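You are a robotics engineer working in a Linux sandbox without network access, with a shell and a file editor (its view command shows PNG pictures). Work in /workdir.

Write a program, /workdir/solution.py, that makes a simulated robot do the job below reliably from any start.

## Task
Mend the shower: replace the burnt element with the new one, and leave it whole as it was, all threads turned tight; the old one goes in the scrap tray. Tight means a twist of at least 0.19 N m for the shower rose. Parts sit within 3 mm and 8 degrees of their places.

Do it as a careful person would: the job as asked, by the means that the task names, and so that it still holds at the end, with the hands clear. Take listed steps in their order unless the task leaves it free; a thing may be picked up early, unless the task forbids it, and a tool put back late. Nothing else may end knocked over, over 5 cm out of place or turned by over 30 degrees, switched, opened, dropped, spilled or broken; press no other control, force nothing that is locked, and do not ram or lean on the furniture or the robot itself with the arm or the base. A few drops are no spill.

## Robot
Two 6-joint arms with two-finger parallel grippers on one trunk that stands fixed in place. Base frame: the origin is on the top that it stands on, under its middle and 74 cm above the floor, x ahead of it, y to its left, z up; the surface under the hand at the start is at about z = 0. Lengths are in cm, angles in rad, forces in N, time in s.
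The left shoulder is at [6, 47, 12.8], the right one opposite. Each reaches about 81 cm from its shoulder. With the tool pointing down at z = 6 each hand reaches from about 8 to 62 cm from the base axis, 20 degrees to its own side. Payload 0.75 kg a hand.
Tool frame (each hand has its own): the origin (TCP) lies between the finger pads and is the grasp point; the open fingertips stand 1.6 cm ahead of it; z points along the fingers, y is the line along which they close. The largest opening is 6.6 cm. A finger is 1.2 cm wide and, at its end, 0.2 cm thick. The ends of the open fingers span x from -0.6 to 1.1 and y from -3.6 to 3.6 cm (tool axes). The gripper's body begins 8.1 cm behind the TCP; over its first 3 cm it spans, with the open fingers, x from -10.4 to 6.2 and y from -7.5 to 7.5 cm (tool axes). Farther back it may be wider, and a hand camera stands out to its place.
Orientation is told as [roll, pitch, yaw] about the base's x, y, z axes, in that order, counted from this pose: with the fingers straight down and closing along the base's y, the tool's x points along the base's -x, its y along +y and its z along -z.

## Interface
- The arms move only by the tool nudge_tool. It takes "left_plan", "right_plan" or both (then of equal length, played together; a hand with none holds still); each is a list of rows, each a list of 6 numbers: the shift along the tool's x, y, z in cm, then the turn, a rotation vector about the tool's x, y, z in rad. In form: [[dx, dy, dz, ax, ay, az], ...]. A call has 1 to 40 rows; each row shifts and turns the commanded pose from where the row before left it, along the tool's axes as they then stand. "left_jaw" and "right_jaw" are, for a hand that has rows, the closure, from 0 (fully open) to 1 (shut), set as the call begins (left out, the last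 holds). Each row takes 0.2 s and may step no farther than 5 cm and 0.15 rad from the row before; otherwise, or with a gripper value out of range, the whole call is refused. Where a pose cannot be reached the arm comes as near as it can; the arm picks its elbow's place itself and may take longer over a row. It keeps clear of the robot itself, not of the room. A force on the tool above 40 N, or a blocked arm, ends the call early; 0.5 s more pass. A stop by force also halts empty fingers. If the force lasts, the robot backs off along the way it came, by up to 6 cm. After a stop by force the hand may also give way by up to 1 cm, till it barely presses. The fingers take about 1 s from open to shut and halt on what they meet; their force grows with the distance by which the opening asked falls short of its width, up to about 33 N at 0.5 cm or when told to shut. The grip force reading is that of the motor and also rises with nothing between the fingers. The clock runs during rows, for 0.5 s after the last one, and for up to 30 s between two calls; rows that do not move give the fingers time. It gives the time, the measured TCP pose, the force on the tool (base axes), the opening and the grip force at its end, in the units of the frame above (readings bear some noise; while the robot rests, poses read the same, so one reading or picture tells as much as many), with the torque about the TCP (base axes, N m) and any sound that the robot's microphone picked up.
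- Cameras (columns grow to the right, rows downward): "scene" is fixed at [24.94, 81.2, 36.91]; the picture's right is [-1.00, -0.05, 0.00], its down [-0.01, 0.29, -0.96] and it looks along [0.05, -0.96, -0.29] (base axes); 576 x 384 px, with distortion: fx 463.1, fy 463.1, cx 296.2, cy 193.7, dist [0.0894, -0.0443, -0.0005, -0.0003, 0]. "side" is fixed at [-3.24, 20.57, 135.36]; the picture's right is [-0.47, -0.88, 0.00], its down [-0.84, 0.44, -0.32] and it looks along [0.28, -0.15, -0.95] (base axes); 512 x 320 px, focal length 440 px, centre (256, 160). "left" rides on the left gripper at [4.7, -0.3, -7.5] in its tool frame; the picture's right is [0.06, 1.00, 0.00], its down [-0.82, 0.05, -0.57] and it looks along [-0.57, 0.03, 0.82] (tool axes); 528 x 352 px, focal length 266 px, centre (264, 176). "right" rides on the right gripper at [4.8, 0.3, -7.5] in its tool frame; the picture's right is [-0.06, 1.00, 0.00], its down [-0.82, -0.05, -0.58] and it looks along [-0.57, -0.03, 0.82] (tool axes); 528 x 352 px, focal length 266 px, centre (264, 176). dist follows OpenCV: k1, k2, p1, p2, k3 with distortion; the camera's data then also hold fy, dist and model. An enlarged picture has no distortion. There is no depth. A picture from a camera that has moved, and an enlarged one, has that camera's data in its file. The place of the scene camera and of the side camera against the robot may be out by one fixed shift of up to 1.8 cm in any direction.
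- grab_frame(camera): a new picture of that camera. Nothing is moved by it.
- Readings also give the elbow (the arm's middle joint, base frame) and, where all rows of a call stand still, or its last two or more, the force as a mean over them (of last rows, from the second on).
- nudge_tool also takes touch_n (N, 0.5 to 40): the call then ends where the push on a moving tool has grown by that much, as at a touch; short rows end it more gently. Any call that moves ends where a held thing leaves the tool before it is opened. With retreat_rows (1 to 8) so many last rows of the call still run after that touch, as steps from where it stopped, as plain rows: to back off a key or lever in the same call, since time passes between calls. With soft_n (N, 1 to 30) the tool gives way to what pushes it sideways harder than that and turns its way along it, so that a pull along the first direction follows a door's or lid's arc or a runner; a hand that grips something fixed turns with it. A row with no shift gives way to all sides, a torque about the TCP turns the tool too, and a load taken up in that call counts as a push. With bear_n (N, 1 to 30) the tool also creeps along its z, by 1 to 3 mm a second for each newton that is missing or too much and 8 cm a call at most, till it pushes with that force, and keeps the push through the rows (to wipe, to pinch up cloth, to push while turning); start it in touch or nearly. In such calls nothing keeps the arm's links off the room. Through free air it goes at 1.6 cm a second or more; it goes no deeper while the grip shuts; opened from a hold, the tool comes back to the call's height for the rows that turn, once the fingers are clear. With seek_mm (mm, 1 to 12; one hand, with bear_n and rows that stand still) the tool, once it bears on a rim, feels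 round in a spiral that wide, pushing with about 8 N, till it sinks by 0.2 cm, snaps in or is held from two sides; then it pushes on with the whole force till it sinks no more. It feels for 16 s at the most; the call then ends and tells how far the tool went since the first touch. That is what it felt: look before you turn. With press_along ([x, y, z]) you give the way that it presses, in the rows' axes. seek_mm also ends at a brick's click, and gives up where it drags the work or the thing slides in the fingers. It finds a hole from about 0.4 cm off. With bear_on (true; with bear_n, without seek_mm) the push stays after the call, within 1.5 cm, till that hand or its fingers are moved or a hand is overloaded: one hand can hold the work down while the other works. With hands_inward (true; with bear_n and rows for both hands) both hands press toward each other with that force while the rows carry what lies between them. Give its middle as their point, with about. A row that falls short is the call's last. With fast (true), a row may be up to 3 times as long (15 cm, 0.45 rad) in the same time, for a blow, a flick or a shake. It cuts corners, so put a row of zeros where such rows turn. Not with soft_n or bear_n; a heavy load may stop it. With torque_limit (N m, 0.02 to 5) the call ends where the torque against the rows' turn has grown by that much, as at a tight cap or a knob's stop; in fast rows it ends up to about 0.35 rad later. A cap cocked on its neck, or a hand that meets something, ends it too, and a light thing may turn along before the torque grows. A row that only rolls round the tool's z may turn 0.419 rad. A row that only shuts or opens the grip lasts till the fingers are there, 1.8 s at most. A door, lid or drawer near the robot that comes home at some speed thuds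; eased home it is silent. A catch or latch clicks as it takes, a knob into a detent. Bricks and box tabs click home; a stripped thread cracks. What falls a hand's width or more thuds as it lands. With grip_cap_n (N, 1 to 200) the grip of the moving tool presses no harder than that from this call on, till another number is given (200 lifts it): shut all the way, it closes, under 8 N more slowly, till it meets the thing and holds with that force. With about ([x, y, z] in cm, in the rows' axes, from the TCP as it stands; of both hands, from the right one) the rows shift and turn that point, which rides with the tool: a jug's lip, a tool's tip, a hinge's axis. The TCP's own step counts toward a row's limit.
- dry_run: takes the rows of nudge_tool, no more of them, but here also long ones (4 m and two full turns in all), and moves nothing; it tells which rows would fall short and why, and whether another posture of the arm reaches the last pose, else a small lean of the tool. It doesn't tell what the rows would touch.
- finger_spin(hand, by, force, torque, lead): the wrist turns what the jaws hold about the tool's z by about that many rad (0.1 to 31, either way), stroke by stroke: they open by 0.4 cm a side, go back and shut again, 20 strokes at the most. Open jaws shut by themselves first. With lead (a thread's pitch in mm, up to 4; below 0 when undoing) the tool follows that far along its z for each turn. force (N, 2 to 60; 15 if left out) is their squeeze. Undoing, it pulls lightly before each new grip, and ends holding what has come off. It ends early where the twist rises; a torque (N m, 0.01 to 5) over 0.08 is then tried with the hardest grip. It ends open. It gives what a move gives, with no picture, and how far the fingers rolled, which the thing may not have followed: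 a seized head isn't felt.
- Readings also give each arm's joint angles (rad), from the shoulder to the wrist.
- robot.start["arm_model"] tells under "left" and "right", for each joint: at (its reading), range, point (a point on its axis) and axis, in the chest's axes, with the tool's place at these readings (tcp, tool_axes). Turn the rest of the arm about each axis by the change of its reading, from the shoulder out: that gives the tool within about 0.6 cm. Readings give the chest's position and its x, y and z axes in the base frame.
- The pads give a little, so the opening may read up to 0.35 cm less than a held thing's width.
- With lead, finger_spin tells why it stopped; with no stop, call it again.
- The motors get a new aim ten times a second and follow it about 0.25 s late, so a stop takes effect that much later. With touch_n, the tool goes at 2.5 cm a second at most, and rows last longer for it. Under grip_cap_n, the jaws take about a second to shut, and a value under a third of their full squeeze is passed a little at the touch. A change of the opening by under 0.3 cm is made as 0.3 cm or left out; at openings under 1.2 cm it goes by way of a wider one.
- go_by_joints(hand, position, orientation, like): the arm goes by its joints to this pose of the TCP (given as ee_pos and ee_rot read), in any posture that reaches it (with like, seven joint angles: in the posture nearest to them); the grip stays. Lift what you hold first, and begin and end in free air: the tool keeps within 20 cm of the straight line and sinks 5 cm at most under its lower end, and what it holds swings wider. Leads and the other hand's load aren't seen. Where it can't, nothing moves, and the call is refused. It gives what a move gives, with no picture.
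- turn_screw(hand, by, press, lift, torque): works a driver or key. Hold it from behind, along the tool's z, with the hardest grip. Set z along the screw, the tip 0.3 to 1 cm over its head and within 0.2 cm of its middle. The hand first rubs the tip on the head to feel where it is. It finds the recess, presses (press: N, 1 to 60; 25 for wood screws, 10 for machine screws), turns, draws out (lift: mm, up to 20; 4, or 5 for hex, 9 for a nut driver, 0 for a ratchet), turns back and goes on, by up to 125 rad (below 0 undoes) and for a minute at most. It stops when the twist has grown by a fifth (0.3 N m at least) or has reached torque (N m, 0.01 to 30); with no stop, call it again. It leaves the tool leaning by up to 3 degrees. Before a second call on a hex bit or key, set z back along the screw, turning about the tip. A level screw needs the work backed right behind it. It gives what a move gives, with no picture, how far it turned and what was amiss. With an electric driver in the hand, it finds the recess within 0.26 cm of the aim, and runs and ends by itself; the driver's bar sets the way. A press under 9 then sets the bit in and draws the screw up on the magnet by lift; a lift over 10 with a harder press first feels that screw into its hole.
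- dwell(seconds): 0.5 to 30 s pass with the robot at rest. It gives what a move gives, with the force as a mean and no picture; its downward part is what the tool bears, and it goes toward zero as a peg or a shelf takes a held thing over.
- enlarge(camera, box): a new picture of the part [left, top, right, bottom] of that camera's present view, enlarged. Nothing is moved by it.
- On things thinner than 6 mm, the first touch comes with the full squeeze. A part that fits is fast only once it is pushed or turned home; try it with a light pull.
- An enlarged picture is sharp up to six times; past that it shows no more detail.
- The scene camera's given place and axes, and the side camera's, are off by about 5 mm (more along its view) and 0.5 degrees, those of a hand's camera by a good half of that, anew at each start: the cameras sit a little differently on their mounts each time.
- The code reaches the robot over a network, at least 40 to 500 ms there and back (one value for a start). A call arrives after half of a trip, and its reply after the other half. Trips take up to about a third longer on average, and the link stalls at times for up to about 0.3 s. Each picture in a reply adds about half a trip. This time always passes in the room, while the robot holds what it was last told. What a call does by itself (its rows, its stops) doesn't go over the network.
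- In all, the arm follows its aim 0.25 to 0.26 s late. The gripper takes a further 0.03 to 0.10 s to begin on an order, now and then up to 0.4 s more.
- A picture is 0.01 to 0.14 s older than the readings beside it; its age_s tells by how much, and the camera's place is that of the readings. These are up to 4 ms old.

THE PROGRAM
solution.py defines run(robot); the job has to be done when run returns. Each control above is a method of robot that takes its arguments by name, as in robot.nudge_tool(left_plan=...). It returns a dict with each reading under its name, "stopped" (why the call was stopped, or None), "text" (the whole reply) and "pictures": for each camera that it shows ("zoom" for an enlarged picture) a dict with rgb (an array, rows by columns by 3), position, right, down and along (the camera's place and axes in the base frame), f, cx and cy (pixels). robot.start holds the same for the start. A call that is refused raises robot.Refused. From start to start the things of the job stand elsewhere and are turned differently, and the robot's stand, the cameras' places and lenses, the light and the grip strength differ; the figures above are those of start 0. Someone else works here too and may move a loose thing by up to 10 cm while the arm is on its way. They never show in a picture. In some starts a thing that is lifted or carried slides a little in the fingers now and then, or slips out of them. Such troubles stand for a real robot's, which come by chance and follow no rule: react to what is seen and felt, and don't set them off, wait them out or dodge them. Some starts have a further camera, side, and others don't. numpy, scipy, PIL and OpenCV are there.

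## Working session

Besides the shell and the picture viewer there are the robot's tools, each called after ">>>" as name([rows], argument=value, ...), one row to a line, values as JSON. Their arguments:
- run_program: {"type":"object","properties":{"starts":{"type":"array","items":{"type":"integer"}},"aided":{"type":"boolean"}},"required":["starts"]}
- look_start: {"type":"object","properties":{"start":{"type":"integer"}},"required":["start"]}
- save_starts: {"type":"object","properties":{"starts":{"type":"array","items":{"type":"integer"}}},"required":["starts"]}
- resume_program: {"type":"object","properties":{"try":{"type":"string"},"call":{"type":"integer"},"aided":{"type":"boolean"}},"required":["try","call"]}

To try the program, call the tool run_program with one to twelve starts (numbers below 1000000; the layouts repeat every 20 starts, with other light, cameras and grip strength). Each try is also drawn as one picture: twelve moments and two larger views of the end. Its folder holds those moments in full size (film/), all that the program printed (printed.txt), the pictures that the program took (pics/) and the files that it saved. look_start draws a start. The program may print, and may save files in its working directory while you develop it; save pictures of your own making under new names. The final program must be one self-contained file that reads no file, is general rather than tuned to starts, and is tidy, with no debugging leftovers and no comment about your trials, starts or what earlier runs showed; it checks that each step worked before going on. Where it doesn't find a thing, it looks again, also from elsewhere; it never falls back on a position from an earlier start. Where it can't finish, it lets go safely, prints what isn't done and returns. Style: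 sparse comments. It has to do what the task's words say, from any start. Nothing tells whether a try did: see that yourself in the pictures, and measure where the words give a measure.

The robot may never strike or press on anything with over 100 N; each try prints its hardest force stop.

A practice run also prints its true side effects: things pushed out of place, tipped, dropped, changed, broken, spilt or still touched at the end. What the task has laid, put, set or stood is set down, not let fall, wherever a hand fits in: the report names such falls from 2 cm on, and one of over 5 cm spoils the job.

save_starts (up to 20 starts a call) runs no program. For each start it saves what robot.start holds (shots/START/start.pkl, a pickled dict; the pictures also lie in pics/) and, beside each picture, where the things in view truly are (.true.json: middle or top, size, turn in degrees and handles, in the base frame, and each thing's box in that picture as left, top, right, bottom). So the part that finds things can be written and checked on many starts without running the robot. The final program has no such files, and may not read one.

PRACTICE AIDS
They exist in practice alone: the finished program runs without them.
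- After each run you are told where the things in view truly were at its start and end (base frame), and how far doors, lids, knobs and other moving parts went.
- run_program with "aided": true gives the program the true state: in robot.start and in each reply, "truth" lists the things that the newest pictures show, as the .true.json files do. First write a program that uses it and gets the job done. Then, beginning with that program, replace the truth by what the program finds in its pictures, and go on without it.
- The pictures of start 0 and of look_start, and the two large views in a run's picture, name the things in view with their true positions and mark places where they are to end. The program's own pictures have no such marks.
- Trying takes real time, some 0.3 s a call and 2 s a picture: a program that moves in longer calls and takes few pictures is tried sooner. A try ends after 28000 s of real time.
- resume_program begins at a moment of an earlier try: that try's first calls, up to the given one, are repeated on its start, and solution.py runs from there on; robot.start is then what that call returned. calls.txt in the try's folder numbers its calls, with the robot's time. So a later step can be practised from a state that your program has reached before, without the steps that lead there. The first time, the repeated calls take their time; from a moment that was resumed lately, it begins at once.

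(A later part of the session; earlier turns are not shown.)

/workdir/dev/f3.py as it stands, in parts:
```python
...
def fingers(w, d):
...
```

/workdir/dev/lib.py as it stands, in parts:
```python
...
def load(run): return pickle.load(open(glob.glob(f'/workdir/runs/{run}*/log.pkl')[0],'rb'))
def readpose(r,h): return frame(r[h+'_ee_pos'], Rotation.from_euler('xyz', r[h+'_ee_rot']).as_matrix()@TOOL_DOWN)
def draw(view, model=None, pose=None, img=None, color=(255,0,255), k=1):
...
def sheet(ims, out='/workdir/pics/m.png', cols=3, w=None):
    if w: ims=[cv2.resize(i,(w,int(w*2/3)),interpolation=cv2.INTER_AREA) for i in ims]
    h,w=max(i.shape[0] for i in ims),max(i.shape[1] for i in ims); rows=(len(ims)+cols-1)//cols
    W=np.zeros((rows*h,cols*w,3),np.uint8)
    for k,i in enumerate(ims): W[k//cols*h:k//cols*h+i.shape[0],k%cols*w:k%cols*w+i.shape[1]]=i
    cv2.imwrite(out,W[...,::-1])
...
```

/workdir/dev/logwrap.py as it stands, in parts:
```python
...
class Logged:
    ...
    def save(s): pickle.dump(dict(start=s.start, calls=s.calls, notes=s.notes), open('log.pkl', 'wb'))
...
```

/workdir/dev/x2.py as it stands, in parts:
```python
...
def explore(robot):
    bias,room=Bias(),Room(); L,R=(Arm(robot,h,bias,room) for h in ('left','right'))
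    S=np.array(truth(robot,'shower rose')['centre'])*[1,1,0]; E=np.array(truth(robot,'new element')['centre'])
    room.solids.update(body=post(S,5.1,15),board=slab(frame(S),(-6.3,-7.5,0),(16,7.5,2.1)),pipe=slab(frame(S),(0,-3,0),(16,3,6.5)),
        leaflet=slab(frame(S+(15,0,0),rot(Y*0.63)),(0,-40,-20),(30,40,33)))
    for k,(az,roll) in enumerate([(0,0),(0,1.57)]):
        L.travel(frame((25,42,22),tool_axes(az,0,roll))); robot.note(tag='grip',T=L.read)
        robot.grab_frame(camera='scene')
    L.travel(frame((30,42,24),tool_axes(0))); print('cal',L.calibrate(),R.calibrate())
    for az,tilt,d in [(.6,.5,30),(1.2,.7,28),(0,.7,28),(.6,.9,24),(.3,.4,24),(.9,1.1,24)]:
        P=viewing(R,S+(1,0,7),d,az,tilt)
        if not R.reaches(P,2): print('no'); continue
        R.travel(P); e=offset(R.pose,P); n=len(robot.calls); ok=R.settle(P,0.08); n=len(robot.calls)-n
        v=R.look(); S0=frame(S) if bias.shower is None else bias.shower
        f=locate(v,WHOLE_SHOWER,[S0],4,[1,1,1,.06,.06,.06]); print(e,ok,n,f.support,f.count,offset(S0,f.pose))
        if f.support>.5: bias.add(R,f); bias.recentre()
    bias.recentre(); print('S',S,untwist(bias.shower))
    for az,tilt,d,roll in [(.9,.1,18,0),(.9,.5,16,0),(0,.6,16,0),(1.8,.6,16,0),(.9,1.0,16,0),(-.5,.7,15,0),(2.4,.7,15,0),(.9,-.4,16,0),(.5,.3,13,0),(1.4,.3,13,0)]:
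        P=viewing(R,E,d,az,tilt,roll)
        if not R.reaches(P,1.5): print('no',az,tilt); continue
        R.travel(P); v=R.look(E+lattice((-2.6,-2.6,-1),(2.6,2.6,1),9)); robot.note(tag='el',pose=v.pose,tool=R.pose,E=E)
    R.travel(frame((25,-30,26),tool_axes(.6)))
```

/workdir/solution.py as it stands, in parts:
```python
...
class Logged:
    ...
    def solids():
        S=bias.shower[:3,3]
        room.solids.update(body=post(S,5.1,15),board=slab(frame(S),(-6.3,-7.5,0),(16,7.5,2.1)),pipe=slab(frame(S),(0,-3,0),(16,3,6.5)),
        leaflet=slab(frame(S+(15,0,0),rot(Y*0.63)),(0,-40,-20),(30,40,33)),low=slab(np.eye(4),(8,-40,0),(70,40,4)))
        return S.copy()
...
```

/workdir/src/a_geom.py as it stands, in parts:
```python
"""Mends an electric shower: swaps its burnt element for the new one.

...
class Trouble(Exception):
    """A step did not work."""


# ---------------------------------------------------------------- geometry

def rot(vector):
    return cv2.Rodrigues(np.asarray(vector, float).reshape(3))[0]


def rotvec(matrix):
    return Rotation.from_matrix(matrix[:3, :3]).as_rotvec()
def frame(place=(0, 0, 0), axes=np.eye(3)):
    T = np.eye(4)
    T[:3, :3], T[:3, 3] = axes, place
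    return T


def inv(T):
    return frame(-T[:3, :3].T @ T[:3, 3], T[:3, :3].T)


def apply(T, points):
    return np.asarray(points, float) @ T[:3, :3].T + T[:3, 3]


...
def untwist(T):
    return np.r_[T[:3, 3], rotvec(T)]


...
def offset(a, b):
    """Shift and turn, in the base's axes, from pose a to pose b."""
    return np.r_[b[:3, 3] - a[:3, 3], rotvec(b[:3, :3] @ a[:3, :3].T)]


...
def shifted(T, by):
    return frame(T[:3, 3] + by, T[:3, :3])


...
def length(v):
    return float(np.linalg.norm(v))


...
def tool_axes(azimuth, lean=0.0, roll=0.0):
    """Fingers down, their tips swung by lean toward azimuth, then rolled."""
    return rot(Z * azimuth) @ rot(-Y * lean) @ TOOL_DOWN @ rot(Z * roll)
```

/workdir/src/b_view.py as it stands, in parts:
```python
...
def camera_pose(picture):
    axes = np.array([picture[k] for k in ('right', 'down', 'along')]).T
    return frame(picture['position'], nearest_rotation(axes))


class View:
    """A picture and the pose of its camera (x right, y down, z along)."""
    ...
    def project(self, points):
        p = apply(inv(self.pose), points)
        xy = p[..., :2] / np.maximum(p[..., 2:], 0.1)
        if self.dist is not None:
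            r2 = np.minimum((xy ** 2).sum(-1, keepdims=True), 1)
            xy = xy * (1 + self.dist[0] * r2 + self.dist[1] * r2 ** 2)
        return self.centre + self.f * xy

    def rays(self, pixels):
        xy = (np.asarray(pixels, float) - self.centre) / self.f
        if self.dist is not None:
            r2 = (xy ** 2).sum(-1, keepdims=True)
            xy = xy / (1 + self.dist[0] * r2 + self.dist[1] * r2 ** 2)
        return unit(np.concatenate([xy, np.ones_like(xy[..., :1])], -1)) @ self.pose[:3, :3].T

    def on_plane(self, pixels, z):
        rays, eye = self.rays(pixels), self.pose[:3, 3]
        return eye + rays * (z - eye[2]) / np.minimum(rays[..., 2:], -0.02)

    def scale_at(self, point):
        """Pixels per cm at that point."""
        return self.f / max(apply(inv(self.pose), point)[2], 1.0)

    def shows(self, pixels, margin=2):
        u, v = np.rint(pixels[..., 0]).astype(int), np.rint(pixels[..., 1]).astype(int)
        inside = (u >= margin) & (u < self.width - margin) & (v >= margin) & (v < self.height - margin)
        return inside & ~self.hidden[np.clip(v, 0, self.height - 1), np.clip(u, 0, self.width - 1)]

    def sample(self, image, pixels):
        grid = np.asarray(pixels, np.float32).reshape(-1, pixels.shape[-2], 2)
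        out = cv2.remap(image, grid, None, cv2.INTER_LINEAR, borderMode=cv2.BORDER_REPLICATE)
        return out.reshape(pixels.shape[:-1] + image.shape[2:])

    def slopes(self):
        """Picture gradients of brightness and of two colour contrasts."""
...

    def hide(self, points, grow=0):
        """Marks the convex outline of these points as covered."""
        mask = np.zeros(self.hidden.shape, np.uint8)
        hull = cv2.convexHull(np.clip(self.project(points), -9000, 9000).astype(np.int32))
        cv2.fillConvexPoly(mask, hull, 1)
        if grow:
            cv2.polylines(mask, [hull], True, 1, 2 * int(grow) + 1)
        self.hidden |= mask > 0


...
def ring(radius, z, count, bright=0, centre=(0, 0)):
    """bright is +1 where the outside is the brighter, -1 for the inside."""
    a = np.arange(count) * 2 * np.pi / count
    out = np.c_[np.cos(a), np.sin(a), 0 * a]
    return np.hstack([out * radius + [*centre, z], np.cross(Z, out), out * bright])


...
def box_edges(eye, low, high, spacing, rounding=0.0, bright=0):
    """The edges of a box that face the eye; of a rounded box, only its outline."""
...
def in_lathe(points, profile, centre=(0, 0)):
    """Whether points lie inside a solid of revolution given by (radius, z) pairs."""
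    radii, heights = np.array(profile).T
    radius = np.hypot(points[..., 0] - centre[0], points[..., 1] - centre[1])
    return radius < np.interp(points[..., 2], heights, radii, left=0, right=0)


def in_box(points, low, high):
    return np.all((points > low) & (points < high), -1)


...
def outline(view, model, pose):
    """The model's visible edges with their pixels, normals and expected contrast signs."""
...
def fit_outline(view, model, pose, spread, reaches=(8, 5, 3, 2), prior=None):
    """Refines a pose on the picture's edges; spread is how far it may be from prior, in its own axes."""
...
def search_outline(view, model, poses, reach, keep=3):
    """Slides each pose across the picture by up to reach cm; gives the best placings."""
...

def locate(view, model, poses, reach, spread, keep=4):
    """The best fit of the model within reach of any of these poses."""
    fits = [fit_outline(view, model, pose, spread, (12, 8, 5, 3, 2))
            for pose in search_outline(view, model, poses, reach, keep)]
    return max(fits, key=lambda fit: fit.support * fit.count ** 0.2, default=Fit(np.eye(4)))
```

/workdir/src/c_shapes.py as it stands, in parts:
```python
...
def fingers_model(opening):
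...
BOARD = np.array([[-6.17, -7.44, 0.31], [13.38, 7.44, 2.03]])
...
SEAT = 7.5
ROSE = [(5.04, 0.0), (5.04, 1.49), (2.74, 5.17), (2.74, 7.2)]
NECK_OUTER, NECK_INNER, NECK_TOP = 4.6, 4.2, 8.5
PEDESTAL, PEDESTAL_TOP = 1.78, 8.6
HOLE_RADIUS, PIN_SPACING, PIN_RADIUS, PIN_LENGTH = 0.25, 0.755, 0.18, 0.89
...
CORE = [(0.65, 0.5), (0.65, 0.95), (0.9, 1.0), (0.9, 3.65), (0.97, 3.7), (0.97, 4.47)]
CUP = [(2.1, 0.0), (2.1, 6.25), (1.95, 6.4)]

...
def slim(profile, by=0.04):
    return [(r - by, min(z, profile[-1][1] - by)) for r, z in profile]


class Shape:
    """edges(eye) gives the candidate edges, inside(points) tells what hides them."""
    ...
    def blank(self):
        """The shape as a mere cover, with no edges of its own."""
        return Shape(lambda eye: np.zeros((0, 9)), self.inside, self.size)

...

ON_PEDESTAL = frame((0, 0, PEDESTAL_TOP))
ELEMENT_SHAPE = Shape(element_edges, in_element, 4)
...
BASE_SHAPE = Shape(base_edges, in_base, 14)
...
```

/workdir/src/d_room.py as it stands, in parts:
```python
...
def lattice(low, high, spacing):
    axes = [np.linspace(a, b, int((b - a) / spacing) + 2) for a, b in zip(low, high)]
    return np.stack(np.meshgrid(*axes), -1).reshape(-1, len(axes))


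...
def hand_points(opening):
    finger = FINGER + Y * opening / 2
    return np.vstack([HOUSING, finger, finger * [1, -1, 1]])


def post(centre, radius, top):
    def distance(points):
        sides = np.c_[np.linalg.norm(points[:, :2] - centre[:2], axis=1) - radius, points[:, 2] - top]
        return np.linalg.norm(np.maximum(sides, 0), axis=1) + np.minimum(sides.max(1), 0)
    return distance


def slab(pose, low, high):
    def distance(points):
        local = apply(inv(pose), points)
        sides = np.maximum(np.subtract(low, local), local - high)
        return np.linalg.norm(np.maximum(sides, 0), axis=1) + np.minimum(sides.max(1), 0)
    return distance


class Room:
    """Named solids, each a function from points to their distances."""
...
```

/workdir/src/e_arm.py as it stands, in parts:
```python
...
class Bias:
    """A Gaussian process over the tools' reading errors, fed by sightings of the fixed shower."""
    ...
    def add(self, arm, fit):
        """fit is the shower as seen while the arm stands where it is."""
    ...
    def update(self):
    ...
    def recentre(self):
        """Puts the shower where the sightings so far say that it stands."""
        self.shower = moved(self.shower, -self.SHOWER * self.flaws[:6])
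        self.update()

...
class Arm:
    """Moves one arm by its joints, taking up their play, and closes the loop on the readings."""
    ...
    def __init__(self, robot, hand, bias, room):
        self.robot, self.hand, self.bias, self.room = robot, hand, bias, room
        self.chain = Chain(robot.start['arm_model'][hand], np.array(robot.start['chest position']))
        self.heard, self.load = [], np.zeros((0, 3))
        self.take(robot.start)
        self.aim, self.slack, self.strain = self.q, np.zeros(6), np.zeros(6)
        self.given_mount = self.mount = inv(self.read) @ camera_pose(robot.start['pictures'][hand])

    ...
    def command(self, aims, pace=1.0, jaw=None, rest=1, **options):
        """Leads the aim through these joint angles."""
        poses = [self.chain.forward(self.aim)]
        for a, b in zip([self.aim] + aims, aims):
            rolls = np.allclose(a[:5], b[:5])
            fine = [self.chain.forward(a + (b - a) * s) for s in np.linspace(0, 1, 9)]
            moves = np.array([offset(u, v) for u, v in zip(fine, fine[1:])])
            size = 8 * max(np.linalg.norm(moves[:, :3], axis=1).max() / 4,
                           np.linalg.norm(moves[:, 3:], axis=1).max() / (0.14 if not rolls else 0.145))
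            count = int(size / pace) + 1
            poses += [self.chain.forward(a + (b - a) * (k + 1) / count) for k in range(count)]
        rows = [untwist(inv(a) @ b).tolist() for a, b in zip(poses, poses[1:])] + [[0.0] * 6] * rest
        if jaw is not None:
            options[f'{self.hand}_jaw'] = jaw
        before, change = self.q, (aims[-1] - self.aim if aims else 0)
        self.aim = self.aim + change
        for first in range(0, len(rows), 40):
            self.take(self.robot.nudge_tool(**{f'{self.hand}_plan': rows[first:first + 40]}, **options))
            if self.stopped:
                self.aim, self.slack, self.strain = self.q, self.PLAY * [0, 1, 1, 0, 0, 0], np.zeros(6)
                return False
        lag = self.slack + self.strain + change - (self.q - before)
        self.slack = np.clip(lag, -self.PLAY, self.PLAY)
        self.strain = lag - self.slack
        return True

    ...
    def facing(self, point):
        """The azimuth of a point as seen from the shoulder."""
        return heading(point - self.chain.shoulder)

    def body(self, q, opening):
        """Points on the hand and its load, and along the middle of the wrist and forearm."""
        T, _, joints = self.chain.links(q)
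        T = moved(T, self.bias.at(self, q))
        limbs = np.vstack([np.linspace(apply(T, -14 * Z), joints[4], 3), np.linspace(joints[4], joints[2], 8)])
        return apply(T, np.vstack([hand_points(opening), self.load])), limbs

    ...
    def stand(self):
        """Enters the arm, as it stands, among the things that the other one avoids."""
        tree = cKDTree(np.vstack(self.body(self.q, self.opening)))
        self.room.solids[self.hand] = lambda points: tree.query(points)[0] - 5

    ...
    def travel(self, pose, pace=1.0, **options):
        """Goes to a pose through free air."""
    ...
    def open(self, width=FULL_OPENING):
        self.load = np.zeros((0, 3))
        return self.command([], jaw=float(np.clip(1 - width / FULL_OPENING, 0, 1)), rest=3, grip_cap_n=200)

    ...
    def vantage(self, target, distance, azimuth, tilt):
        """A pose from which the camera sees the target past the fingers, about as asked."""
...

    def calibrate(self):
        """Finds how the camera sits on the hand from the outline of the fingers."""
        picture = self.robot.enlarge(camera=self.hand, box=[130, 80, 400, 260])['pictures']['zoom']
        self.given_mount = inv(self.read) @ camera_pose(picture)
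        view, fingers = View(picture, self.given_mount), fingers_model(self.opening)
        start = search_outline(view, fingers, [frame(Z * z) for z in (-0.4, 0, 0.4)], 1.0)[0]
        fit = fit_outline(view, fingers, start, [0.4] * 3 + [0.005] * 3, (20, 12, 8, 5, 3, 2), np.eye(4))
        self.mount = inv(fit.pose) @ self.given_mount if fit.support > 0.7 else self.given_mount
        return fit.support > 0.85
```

View /workdir/pics/m.png

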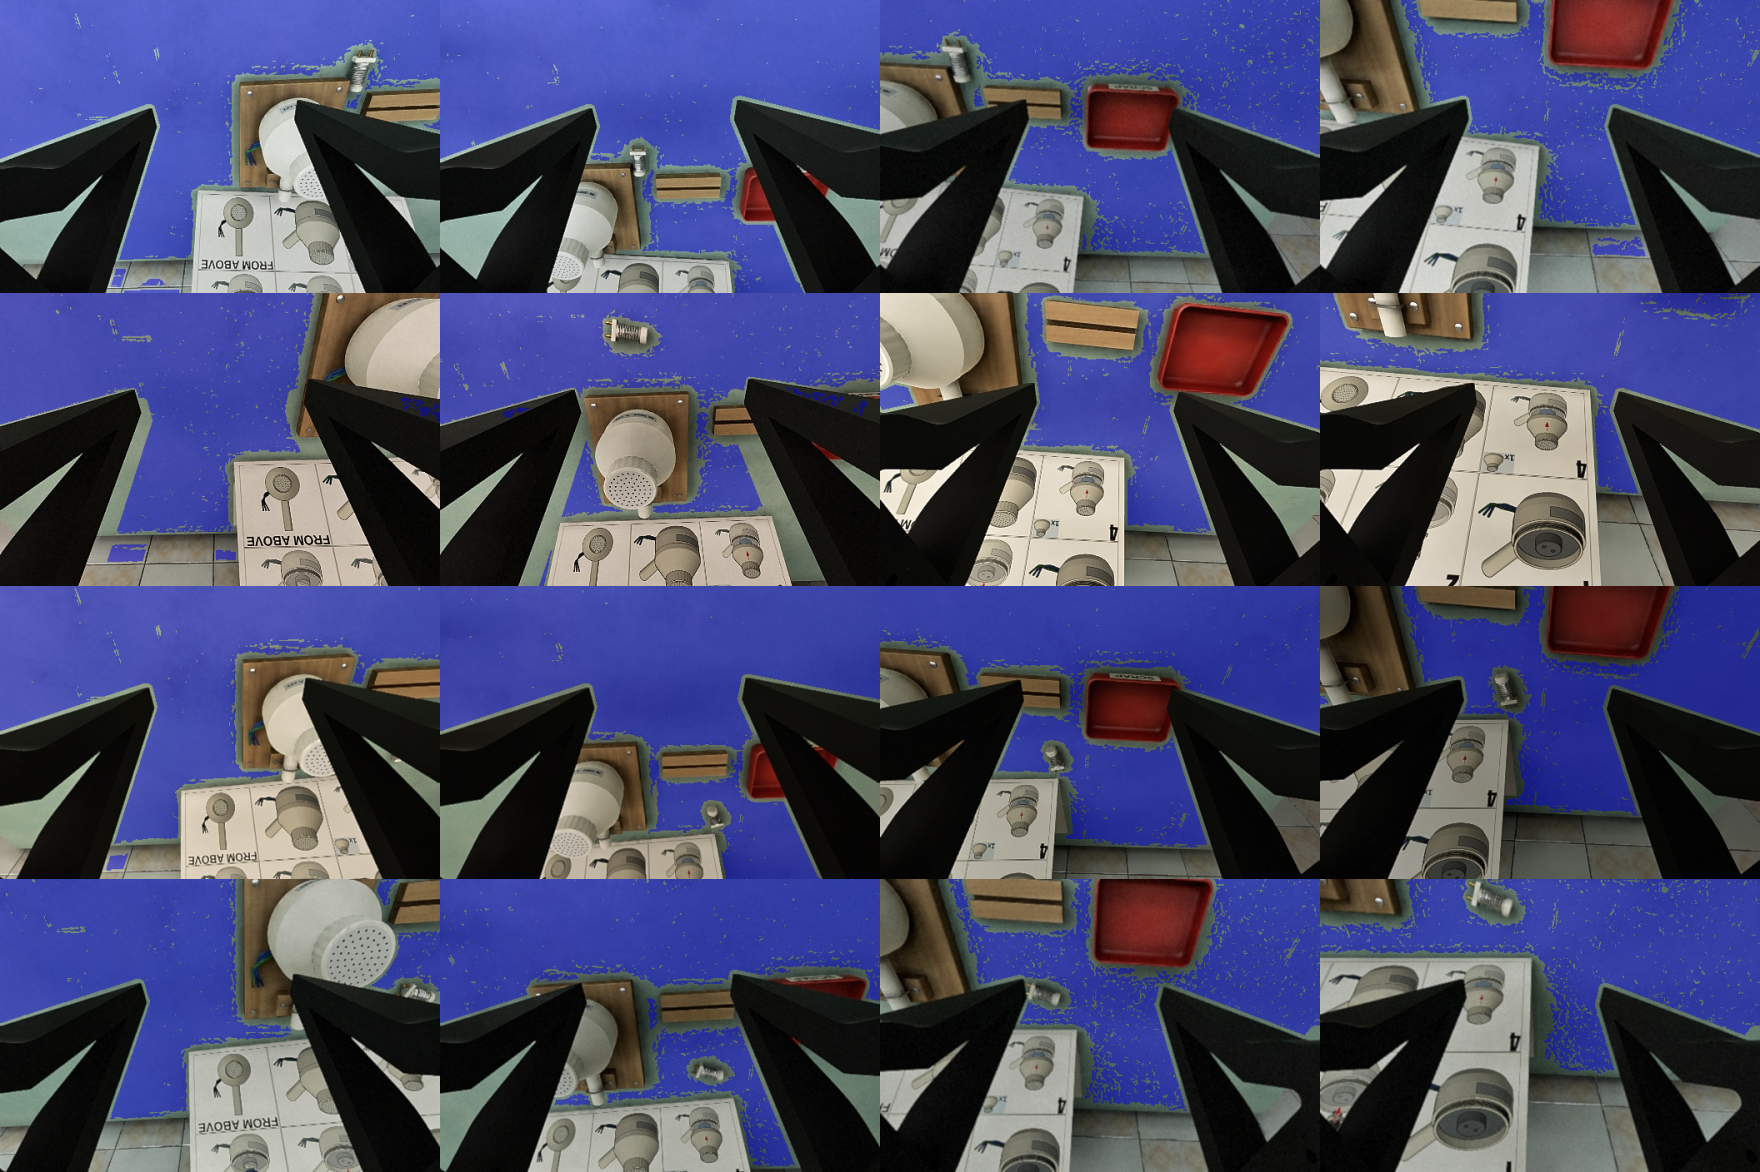

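View /workdir/pics/m2.png

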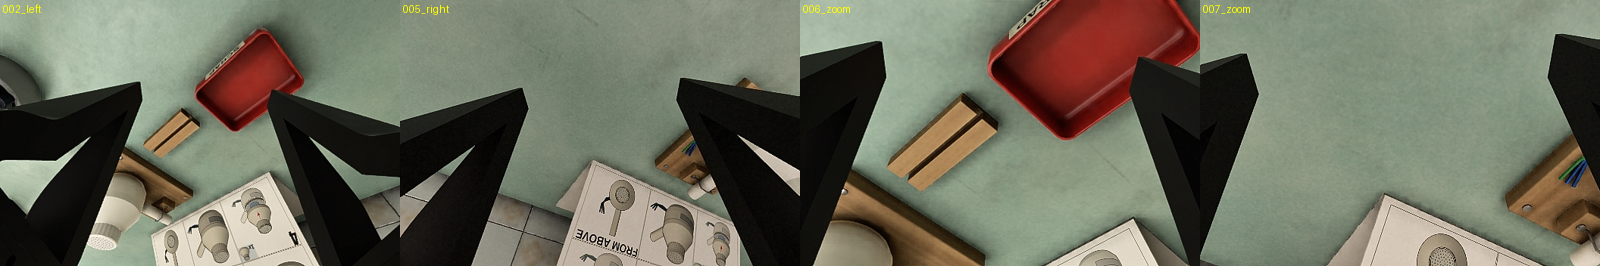

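```bash
cd /workdir && cat > dev/c1.py <<'E'
exec(open('/workdir/dev/lib.py').read())
ims=[]
for run in ['022_start4','022_start14','022_start15','022_start25']:
    L=load(run+'/../'+run); last=None
    for name,kw,r in L['calls'][:8]:
        if name=='nudge_tool': last=r
        if name=='enlarge':
            h=kw['camera']; pic=r['pictures']['zoom']; gm=inv(readpose(last,h))@camera_pose(pic); v=View(pic,gm); m=fingers_model(last[h+'_grip_width'])
            out=[]
            for s in search_outline(v,m,[frame(Z*z) for z in (-.4,0,.4)],1.0):
                f=fit_outline(v,m,s,[.4]*3+[.005]*3,(20,12,8,5,3,2),np.eye(4)); out.append((round(f.support,2),untwist(f.pose).round(3).tolist()))
            print(run,h,last[h+'_grip_width'],out)
            if '14' in run: ims.append(draw(v,m,f.pose,draw(v,m,np.eye(4),color=(255,255,0))))
sheet(ims,cols=2)
E
python dev/c1.py
```

```text
022_start4 left 6.59 [(1.0, [0.066, -0.037, 0.004, 0.001, -0.003, -0.0]), (1.0, [0.066, -0.037, 0.004, 0.001, -0.003, -0.0]), (1.0, [0.066, -0.037, 0.004, 0.001, -0.003, -0.0])]
022_start4 right 6.59 [(1.0, [-0.088, 0.209, 0.187, -0.001, -0.002, -0.001]), (1.0, [-0.088, 0.209, 0.187, -0.001, -0.002, -0.001]), (1.0, [-0.088, 0.209, 0.187, -0.001, -0.002, -0.001])]
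022_start14 left 6.6 [(1.0, [0.439, 0.318, 0.451, -0.0, 0.001, 0.002]), (1.0, [0.44, 0.318, 0.451, -0.0, 0.001, 0.002]), (1.0, [0.44, 0.318, 0.451, -0.0, 0.001, 0.002])]
022_start14 right 6.6 [(0.41, [0.373, -0.388, 0.183, 0.001, 0.001, -0.0]), (0.47, [0.651, -0.155, -0.353, 0.001, -0.0, -0.001]), (0.39, [0.311, -0.437, 0.296, 0.0, 0.001, 0.0])]
022_start15 left 6.6 [(1.0, [0.388, -0.203, -0.12, 0.002, -0.002, 0.002]), (1.0, [0.388, -0.203, -0.12, 0.002, -0.002, 0.002]), (1.0, [0.388, -0.203, -0.12, 0.002, -0.002, 0.002])]
022_start15 right 6.6 [(1.0, [0.468, 0.393, -0.313, -0.001, -0.0, -0.003]), (1.0, [0.468, 0.393, -0.312, -0.001, -0.0, -0.003]), (0.58, [0.404, 0.353, -0.181, 0.0, -0.001, -0.0])]
022_start25 left 6.6 [(1.0, [-0.283, -0.27, 0.516, 0.002, -0.0, 0.002]), (1.0, [-0.283, -0.27, 0.516, 0.002, -0.0, 0.002]), (0.64, [0.078, -0.011, -0.308, -0.003, -0.002, 0.002])]
022_start25 right 6.6 [(1.0, [0.411, -0.162, -0.109, -0.001, -0.003, -0.002]), (1.0, [0.411, -0.162, -0.109, -0.001, -0.003, -0.002]), (1.0, [0.411, -0.162, -0.109, -0.001, -0.003, -0.002])]
```

View /workdir/pics/m.png

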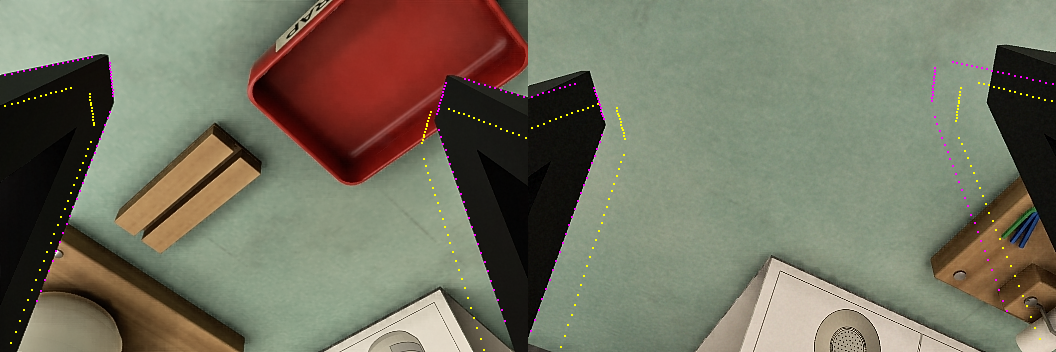

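```bash
cd /workdir && python - <<'E'
s=open('src/b_view.py').read()
s=s.replace('''def locate(view, model, poses, reach, spread, keep=4):
    """The best fit of the model within reach of any of these poses."""
    fits = [fit_outline(view, model, pose, spread, (12, 8, 5, 3, 2))
''','''def locate(view, model, poses, reach, spread, keep=4, prior=None):
    """The best fit of the model within reach of any of these poses."""
    fits = [fit_outline(view, model, pose, spread, (12, 8, 5, 3, 2), prior)
''')
s=s.replace('''    def hide(self, points, grow=0):''','''    def tint(self):
        r, g, b = cv2.split(cv2.GaussianBlur(self.log, (0, 0), 1.0))
        return cv2.merge([r - g, b - g])

    def bare(self, table_tint):
        """The pixels that show the bare table: smooth patches of its tint, and their shaded rims."""
        steep, tint = np.sqrt(sum(g ** 2 for g in self.slopes()).sum(-1)), self.tint() - table_tint
        patches, count = ndimage.label((steep < 0.025) & ~self.hidden)
        sizes = np.bincount(patches.ravel(), minlength=count + 1)
        means = [np.bincount(patches.ravel(), tint[..., k].ravel()) / np.maximum(sizes, 1) for k in (0, 1)]
        table = (np.hypot(*means) < 0.09) & (sizes > 60) & (np.arange(count + 1) > 0)
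        apart = np.linalg.norm(tint, axis=-1)
        return ndimage.binary_dilation(table[patches] & (apart < 0.2), iterations=9,
                                       mask=(apart < 0.11) & (steep < 0.07) & ~self.hidden)

    def hide(self, points, grow=0):''')
open('src/b_view.py','w').write(s)

s=open('src/e_arm.py').read()
a=s.index("    def calibrate(self):")
s=s[:a]+'''    def calibrate(self):
        """Finds how the camera sits on the hand from the outline of the fingers."""
        picture = self.robot.enlarge(camera=self.hand, box=[114, 70, 414, 270])['pictures']['zoom']
        given = self.given_mount = inv(self.read) @ camera_pose(picture)
        depths = [frame(given[:3, 2] * depth) for depth in np.arange(-1.8, 1.9, 0.2)]
        fit = locate(View(picture, given), fingers_model(self.opening), depths, 1.4,
                     [0.5] * 3 + [0.005] * 3, prior=np.eye(4))
        self.mount = inv(fit.pose) @ given if fit.support > 0.7 else given
        self.table_tint = np.median(self.look().tint()[:80].reshape(-1, 2), 0)
        return fit.support > 0.85
'''
s=s.replace("self.heard, self.load = [], np.zeros((0, 3))","self.heard, self.held, self.table_tint = [], None, None")
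s=s.replace("return apply(T, np.vstack([hand_points(opening), self.load])), limbs","load = [apply(self.held.grip, self.held.points)] if self.held else []\n        return apply(T, np.vstack([hand_points(opening)] + load)), limbs")
s=s.replace("        self.load = np.zeros((0, 3))\n","")
s=s.replace('''            if self.stopped:
                self.aim, self.slack, self.strain = self.q, self.PLAY * [0, 1, 1, 0, 0, 0], np.zeros(6)
                return False
''','''            if self.stopped:
                self.aim, self.slack, self.strain = self.q, self.PLAY * [0, 1, 1, 0, 0, 0], np.zeros(6)
            if self.held and self.opening < 0.6 * self.held.width:
                raise Lost(self.held)
            if self.stopped:
                return False
''')
open('src/e_arm.py','w').write(s)

s=open('src/a_geom.py').read()
s=s.replace('''    """A step did not work."""
''','''    """A step did not work."""


class Lost(Trouble):
    """A thing is not in the hand, or not where it was."""

    def __init__(self, thing):
        super().__init__(f'lost the {thing.name}')
        self.thing = thing
''')
open('src/a_geom.py','w').write(s)

s=open('src/c_shapes.py').read()
a=s.index("ON_PEDESTAL = ")
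s=s[:a]+'''BASE_SHAPE = Shape(base_edges, in_base, 14) + Shape(socket_edges, in_socket, 10)
ROSE_SHAPE = Shape(rose_edges, lambda points: in_lathe(points, slim(ROSE)), 12)
CUP_SHAPE = Shape(cup_edges, lambda points: in_lathe(points, slim(CUP)), 8)
ELEMENT_SHAPE = Shape(element_edges, in_element, 4)
TRAY_SHAPE = Shape(lambda eye: box_edges(eye, *TRAY, 0.4, 0.2), lambda points: in_box(points, 0, 0), 1)
'''
s=s.replace("CUP = [(2.1","TRAY = np.array([[-5.0, -6.5, 0.0], [5.0, 6.5, 3.0]])\nCUP = [(2.1")
open('src/c_shapes.py','w').write(s)
E
cat >> src/d_room.py <<'E'


class TableMap:
    """The cells of the table top that some picture has shown bare."""

    CELL = 0.4
    CORNER = np.array([0.0, -52.0])
    PLACES = np.stack(np.meshgrid(np.arange(160) * CELL + CORNER[0], np.arange(250) * CELL + CORNER[1], [0.0],
                                  indexing='ij'), -1)[:, :, 0]

    def __init__(self):
        self.bare = np.zeros(self.PLACES.shape[:2], bool)

    def note(self, view, bare):
        pixels, local = view.project(self.PLACES), apply(inv(view.pose), self.PLACES)
        steep = np.linalg.norm(local, axis=-1) < 1.8 * view.pose[2, 3]
        self.bare |= steep & (local[..., 2] > 1) & view.shows(pixels) & (view.sample(bare * np.float32(1), pixels) > 0.9)

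    def room_around(self, known=()):
        """A function that gives the free radius round points; what the known solids cover counts as free."""
        free, places = self.bare.copy(), self.PLACES.reshape(-1, 3) + Z
        for solid, rim in known:
            free |= (solid(places) < rim).reshape(free.shape)
        free = ~ndimage.binary_opening(~free, np.ones((3, 3)), border_value=1)
        radius = ndimage.distance_transform_edt(np.pad(free, 1))[1:-1, 1:-1] * self.CELL
        return lambda points: ndimage.map_coordinates(radius, ((points[:, :2] - self.CORNER) / self.CELL).T, order=1)

    def clutter(self, known, height=2.0):
        """A solid for the low things that stand wherever the table was not seen bare."""
        room = self.room_around(known)
        return lambda points: np.hypot(room(points), np.maximum(points[:, 2] - height, 0))
E
cat > src/f_things.py <<'E'


# ---------------------------------------------------------------- the loose things

class Thing:
    """pose is its place in the room, grip its place in the tool that holds it, seat its place in the shower."""

    def __init__(self, name, shape, low, high, rests, width=0.0, seat=None):
        self.name, self.shape, self.low, self.high = name, shape, np.array(low, float), np.array(high, float)
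        self.rests, self.width, self.seat = rests, width, seat
        self.pose = self.grip = None
        self.middle, self.size = (self.low + self.high) / 2, self.high - self.low
        self.points = lattice(low, high, 3)
        if self.size[0] == self.size[1]:
            self.points = np.vstack([ring(high[0], z, 12)[:, :3] for z in (low[2], high[2] / 2)])

    def resting(self, place):
        """The poses in which it may lie on the table with its middle over this place."""
        return [shifted(rest, (place - apply(rest, self.middle)) * [1, 1, 0]) for rest in self.rests]

    def solid(self):
        if self.size[0] == self.size[1] and self.pose[2, 2] > 0.95:
            return post(self.pose[:3, 3], self.high[0], self.pose[2, 3] + self.high[2])
        return slab(self.pose, self.low, self.high)


def lying(radius, count):
    return [frame(Z * radius, rot(Z * angle) @ rot(-Y * np.pi / 2)) for angle in np.arange(count) * 2 * np.pi / count]


def make_element(name):
    return Thing(name, ELEMENT_SHAPE, (-0.95, -1.3, -PIN_LENGTH), (0.95, 1.3, CORE[-1][1]), lying(0.95, 40), 1.9,
                 frame(Z * PEDESTAL_TOP))


def make_round(name, shape, profile, width):
    radius, top = profile[0][0], profile[-1][1]
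    return Thing(name, shape, (-radius, -radius, 0), (radius, radius, top), [np.eye(4)], width, frame(Z * SEAT))


def make_tray():
    return Thing('scrap tray', TRAY_SHAPE, *TRAY, [frame(axes=rot(Z * angle)) for angle in np.arange(18) * np.pi / 18])
E
cat > src/g_bench.py <<'E'


# ---------------------------------------------------------------- looking and finding

HOMES = {'left': frame((18, 32, 22), tool_axes(-0.9)), 'right': frame((24, -34, 22), tool_axes(0.6))}
SWEEPS = {'right': [(17, -22), (30, -27), (43, -25), (17, -2), (38, 0)], 'left': [(19, 14), (31, 20), (44, 12)]}


class Bench:
    """What is known of the things on the table, and the looking that finds it out."""

    def __init__(self, robot):
        self.bias, self.room, self.table = Bias(), Room(), TableMap()
        self.left, self.right = (Arm(robot, hand, self.bias, self.room) for hand in ('left', 'right'))
        self.rose, self.cup = make_round('rose', ROSE_SHAPE, ROSE, 5.5), make_round('cup', CUP_SHAPE, CUP, 4.2)
        self.burnt, self.new, self.tray = make_element('burnt element'), make_element('new element'), make_tray()
        self.things = [self.rose, self.cup, self.burnt, self.new, self.tray]
        self.seated, self.busy, self.blobs = [self.burnt, self.cup, self.rose], None, []

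    @property
    def shower(self):
        return self.bias.shower

    def record(self, thing, pose):
        thing.pose = pose
        self.room.solids.pop(thing.name, None)
        if pose is not None:
            self.room.solids[thing.name] = thing.solid()

    def record_shower(self):
        """Enters the shower's solids, and the sloping space behind it where its leaflet stands."""
        at = self.shower
        self.room.solids.update(
            board=slab(at, BOARD[0] - Z, BOARD[1]), pipe=slab(at, (0, -2.8, 0), (16, 2.8, 6.4)),
            body=post(at[:3, 3], 5.05, NECK_TOP), behind=slab(at @ frame(15 * X, rot(0.63 * Y)), (0, -40, -20), (30, 32, 33)))
        for part in self.seated:
            self.record(part, at @ part.seat)

    def use(self, arm):
        """Sends the other arm home."""
        if self.busy not in (None, arm):
            self.rest(self.busy)
        self.busy = arm
        return arm

    def rest(self, arm):
        arm.travel(HOMES[arm.hand])
        arm.stand()

    def visit(self, arm, target, distance, azimuth, tilt):
        pose = self.use(arm).vantage(np.array(target, float), distance, azimuth, tilt)
        if pose is not None:
            arm.travel(pose)
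        return pose is not None

    def shower_shape(self, arm, only=None):
        """The shower with its parts, as the hand's load covers it; with only, the edges of that part alone."""
        shape = BASE_SHAPE if only is None else BASE_SHAPE.blank() + only.shape.at(only.seat)
        for part in self.seated:
            shown = only is None and part is not self.burnt
            shape += (part.shape if shown else part.shape.blank()).at(part.seat)
        if arm.held:
            shape += arm.held.shape.blank().at(inv(self.shower) @ arm.pose @ arm.held.grip)
        return shape

    def see_shower(self, arm, view=None):
        """Corrects the arm's idea of where it is by a sight of the shower."""
        view = view or arm.look()
        known = sum(sighting[0] is arm for sighting in self.bias.sightings)
        spread = [1] * 3 + [0.05] * 3 if known < 2 else [0.25] * 3 + [0.01] * 3
        fit = locate(view, self.shower_shape(arm), [self.shower], 5 if known < 1 else 1.2, spread)
        if fit.support > 0.55 and fit.count > 40:
            self.bias.add(arm, fit)
            view.pose = arm.pose @ arm.mount
        return fit.support > 0.55

    def find_shower(self):
        arm, whole = self.right, self.shower_shape(self.right)
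        round_part = ROSE_SHAPE.at(self.rose.seat)
        for target in [(31, -10), (31, -24), (31, 4), (20, -10), (42, -12), (20, -24)]:
            if not self.visit(arm, (*target, 6), 32, arm.facing(np.array([*target, 0])), 0.55):
                continue
            view = arm.look()
            places = [frame((*place, 0)) for place in lattice(np.subtract(target, 12), np.add(target, 12), 7)]
            for rose in search_outline(view, round_part, places, 5, 3):
                turns = [rose @ frame(axes=rot(Z * angle)) for angle in np.arange(36) * np.pi / 18]
                fit = locate(view, whole, turns, 2, [1.5] * 3 + [0.06] * 3, 2)
                if fit.support > 0.7 and fit.count > 100:
                    self.bias.add(arm, fit)
                    self.bias.recentre()
                    return
        raise Trouble('the shower was not found')

    def survey(self):
        """Calibrates the cameras, finds the shower, learns the arms' errors from it and maps the table."""
        self.room.solids['unseen'] = slab(np.eye(4), (8, -40, 0), (70, 40, 15))
        self.right.stand()
        for arm in (self.left, self.right):
            self.rest(arm)
            for shift in (Y, -Y, X, None):
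                if arm.calibrate():
                    break
                if shift is None:
                    raise Trouble(f'the {arm.hand} camera does not show its fingers')
                arm.travel(shifted(HOMES[arm.hand], 7 * shift))
            self.rest(arm)
        self.find_shower()
        self.room.solids['unseen'] = slab(np.eye(4), (8, -40, 0), (70, 40, 3))
        for arm, views in ((self.right, [(0.5, 0.7, 27), (-0.7, 0.7, 27), (-0.4, 0.4, 24), (0.2, 1.0, 23)]),
                           (self.left, [(0, 0.8, 32), (0.35, 1.0, 27), (-0.3, 1.05, 25)])):
            seen = 0
            for swing, tilt, distance in views:
                self.record_shower()
                middle = apply(self.shower, 7 * Z)
                if self.visit(arm, middle, distance, arm.facing(middle) + swing, tilt):
                    seen += self.see_shower(arm)
                    self.bias.recentre()
            if seen < 2:
                raise Trouble(f'the {arm.hand} camera does not show the shower')
        self.record_shower()
        self.sweep()

    def scan(self, arm):
        """Adds a picture to the table map, and lists the unexplained blobs in it."""
        view = arm.look()
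        for thing in self.things:
            if thing.pose is not None or thing is arm.held:
                view.hide(apply(arm.pose @ thing.grip if thing is arm.held else thing.pose, thing.points), 2)
        bare = view.bare(arm.table_tint)
        self.table.note(view, bare)
        view.hide(apply(self.shower, lattice(*BOARD, 30)), 3)
        view.hide(apply(self.shower, np.vstack([ring(5.1, z, 16)[:, :3] for z in (2, NECK_TOP)])), 3)
        labels, count = ndimage.label(ndimage.binary_opening(~bare & ~view.hidden, np.ones((5, 5))))
        for label in range(1, count + 1):
            pixels = np.argwhere(labels == label)[:, ::-1]
            place = view.on_plane(pixels.mean(0), 1.0)
            near = length(place - view.pose[:3, 3]) < 1.7 * view.pose[2, 3]
            if near and self.room.distance(place[None], [n for n in self.room.solids if n not in ('trunk', 'behind')]) > 0:
                slant = abs(view.rays(pixels.mean(0)) @ view.pose[:3, 2])
                self.blobs.append((place, len(pixels) * slant / view.scale_at(place) ** 2))

    def sweep(self, swing=0.0):
        """Maps the table anew."""
        self.table, self.blobs = TableMap(), []
        for arm in sorted((self.left, self.right), key=lambda arm: arm is not self.busy):
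            for target in SWEEPS[arm.hand]:
                azimuth = swing * arm.facing(np.array([*target, 0]))
                if self.visit(arm, (*target, 0), 33, azimuth, 0.25):
                    self.scan(arm)
        self.record_clutter()

    def record_clutter(self):
        known = [(self.room.solids['board'], 1.5), (self.room.solids['body'], 3)]
        known += [(thing.solid(), 1.2) for thing in self.things if thing.pose is not None]
        self.room.solids['unseen'] = self.table.clutter(known)

    def spot(self, arm, thing, poses, reach):
        """Looks for the thing near these poses from where the arm stands."""
        around = apply(poses[0], thing.middle) + lattice(-np.ones(3), np.ones(3), 3) * [1, 1, 0.5] * (thing.size.max() / 2 + reach)
        view = arm.look(around, 0)
        upward = abs(poses[0][2, :3])
        rolls = 0.15 * Z * (upward[2] < 0.5)
        fit = locate(view, thing.shape, poses, reach, np.r_[[0.6] * 3, 0.02 + 0.15 * upward + rolls])
        found = fit.support > 0.6 and fit.count > 45
        if found:
            self.record(thing, fit.pose)
        return found

    def inspect(self, thing, place, reach, arms):
        """Takes a close look for the thing at this place."""
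        for arm in arms:
            for swing, tilt in ((0, 0.25), (-0.6, 0.45)):
                if not self.visit(arm, place, 8 + 1.5 * thing.size.max(), arm.facing(place) + swing, tilt):
                    break
                if self.spot(arm, thing, thing.resting(place), reach):
                    self.scan(arm)
                    self.record_clutter()
                    return True
            else:
                return False
        return False

    def find(self, thing):
        """Looks for a thing on the table, first where the last sweep showed something of its size."""
        self.record(thing, None)
        area = thing.size.prod() / thing.size.min()
        for swing in (None, 1.0, 0.0):
            if swing is not None:
                self.sweep(swing)
            tried = [other.pose[:3, 3] for other in self.things if other.pose is not None]
            for place, size in sorted(self.blobs, key=lambda blob: abs(np.log(blob[1] / area))):
                if 0.2 < size / area < 6 and all(length((place - other)[:2]) > 3.5 for other in tried):
                    tried.append(place)
                    arms = sorted((self.left, self.right), key=lambda arm: length(place - arm.chain.shoulder))
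                    if self.inspect(thing, place, 2 + abs(size - area) ** 0.5 / 2, arms):
                        return
        raise Trouble(f'the {thing.name} was not found')
E
cat > dev/hooks.py <<'E'
_look = Arm.look
def look(self, points=None, border=12):
    v = _look(self, points, border)
    import inspect; tag = inspect.stack()[1].function
    self.robot.note(tag=tag, pose=v.pose, tool=self.pose, opening=float(self.opening), S=self.bias.shower, hand=self.hand,
                    held=self.held and (self.held.name, self.held.grip)); return v
Arm.look = look
_locate = locate
def locate(view, model, poses, reach, spread, keep=4, prior=None):
    import inspect; f = _locate(view, model, poses, reach, spread, keep, prior); fr = inspect.stack()[1]
    loc = fr.frame.f_locals; name = loc['thing'].name if 'thing' in loc else ''
    LOG.append(f"{len(ROBOT.calls)} {fr.function} {name} sup {f.support:.2f} n {f.count} at {f.pose[:3,3].round(2)} off {offset(poses[0], f.pose).round(3) if len(poses) == 1 else ''}")
    if ROBOT.notes: ROBOT.notes[-1].setdefault('fits', []).append((fr.function, name, f.pose, f.support, outline(view, model, f.pose)[1]))
    return f
LOG = []
def log(*a): LOG.append(f'{len(ROBOT.calls)} ' + ' '.join(map(str, a)))
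def run(robot):
    global ROBOT
    ROBOT = robot = Logged(robot); t0 = _time.time()
    try: explore(robot)
    finally:
        robot.save(); open('trace.txt', 'w').write('\n'.join(LOG) + '\n'); print('real %.0f s' % (_time.time() - t0))
E
cat > dev/x6.py <<'E'
def explore(robot):
    B=Bench(robot); B.survey(); log([(p.round(1).tolist(),round(a)) for p,a in B.blobs]); B.find(B.tray); B.find(B.new)
    print(untwist(B.shower),B.tray.pose[:3,3],apply(B.new.pose,B.new.middle))
    cv2.imwrite('map.png',B.table.bare[::-1,::-1]*np.uint8(255))
E
cat src/*.py dev/logwrap.py dev/hooks.py dev/x6.py > solution.py; python -c "import solution"
```

```text
(no output)
```

>>> run_program(starts=[14,9,15], aided=true)

```text
start 14: the program ran to its end; ended at 90 s after 56 calls; force stops 0; side effects: none; picture: runs/023_start14/film.png
truly, at the start (base frame, cm): new element middle [12.2, -5.7, 1.0], turned 169.0 degrees; shower rose middle [26.5, -5.0, 11.1], turned -90.0 degrees; shower scrap top [26.5, 28.0, 0.4], turned -90.0 degrees; slotted block middle [25.0, 12.0, 0.8], turned -90.0 degrees; scrap tray middle [26.5, 28.0, 1.5], turned -90.0 degrees; shower leaflet middle [55.5, -1.6, 13.3], turned -90.0 degrees
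truly, at the end (base frame, cm): new element middle [12.2, -5.7, 1.0], turned 169.0 degrees; shower rose middle [26.5, -5.0, 11.1], turned -90.0 degrees; shower scrap top [26.5, 28.0, 0.4], turned -90.0 degrees; scrap tray middle [26.5, 28.0, 1.5], turned -90.0 degrees; slotted block middle [25.0, 12.0, 0.8], turned -90.0 degrees; shower leaflet middle [55.5, -1.6, 13.3], turned -90.0 degrees
[27.235 -5.516 -0.     0.     0.    -0.012] [27.378 27.492 -0.311] [12.985 -5.878  0.962]
real 51 s

start 9: the program crashed; ended at 68 s after 51 calls; force stops 0; side effects: none; picture: runs/023_start9/film.png
truly, at the start (base frame, cm): new element middle [35.0, -5.0, 1.0], turned 99.0 degrees; shower rose middle [36.5, -15.0, 11.1], turned -90.0 degrees; shower scrap top [36.5, 18.0, 0.4], turned -90.0 degrees; shower leaflet middle [62.8, -19.8, 13.3], turned -86.0 degrees; scrap tray middle [36.5, 18.0, 1.5], turned -90.0 degrees; slotted block middle [35.0, 2.0, 0.8], turned -90.0 degrees
truly, at the end (base frame, cm): new element middle [35.0, -5.0, 1.0], turned 99.0 degrees; shower rose middle [36.5, -15.0, 11.1], turned -90.0 degrees; shower scrap top [36.5, 18.0, 0.4], turned -90.0 degrees; scrap tray middle [36.5, 18.0, 1.5], turned -90.0 degrees; shower leaflet middle [62.8, -19.8, 13.3], turned -86.0 degrees; slotted block middle [35.0, 2.0, 0.8], turned -90.0 degrees
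real 38 s
Traceback (most recent call last):
  File "solution.py", line 1266, in run
    try: explore(robot)
         ~~~~~~~^^^^^^^
  File "solution.py", line 1270, in explore
    B=Bench(robot); B.survey(); log([(p.round(1).tolist(),round(a)) for p,a in B.blobs]); B.find(B.tray); B.find(B.new)
                                                                                                          ~~~~~~^^^^^^^
  File "solution.py", line 1212, in find
    if self.inspect(thing, place, 2 + abs(size - area) ** 0.5 / 2, arms):
       ~~~~~~~~~~~~^^^^^^^^^^^^^^^^^^^^^^^^^^^^^^^^^^^^^^^^^^^^^^^^^^^^^
  File "solution.py", line 1190, in inspect
    if not self.visit(arm, place, 8 + 1.5 * thing.size.max(), arm.facing(place) + swing, tilt):
           ~~~~~~~~~~^^^^^^^^^^^^^^^^^^^^^^^^^^^^^^^^^^^^^^^^^^^^^^^^^^^^^^^^^^^^^^^^^^^^^^^^^
  File "solution.py", line 1070, in visit
    arm.travel(pose)
    ~~~~~~~~~~^^^^^^
  File "solution.py", line 888, in travel
    raise Trouble(f'the {self.hand} arm is held up on its way')
<run_path>.Trouble: the left arm is held up on its way

start 15: the program ran to its end; ended at 65 s after 49 calls; force stops 0; side effects: none; picture: runs/023_start15/film.png
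truly, at the start (base frame, cm): new element middle [48.3, 6.3, 1.0], turned -73.0 degrees; shower rose middle [36.5, -15.0, 11.1], turned -90.0 degrees; shower scrap top [36.5, 18.0, 0.4], turned -90.0 degrees; slotted block middle [35.0, 2.0, 0.8], turned -90.0 degrees; scrap tray middle [36.5, 18.0, 1.5], turned -90.0 degrees; shower leaflet middle [64.8, -13.6, 13.3], turned -85.0 degrees
truly, at the end (base frame, cm): new element middle [48.3, 6.3, 1.0], turned -73.0 degrees; shower rose middle [36.5, -15.0, 11.1], turned -90.0 degrees; shower scrap top [36.5, 18.0, 0.4], turned -90.0 degrees; slotted block middle [35.0, 2.0, 0.8], turned -90.0 degrees; scrap tray middle [36.5, 18.0, 1.5], turned -90.0 degrees; shower leaflet middle [64.8, -13.6, 13.3], turned -85.0 degrees
[ 36.423 -15.124   0.      0.      0.     -0.013] [36.854 17.858 -0.113] [48.581  6.045  1.023]
real 39 s
```

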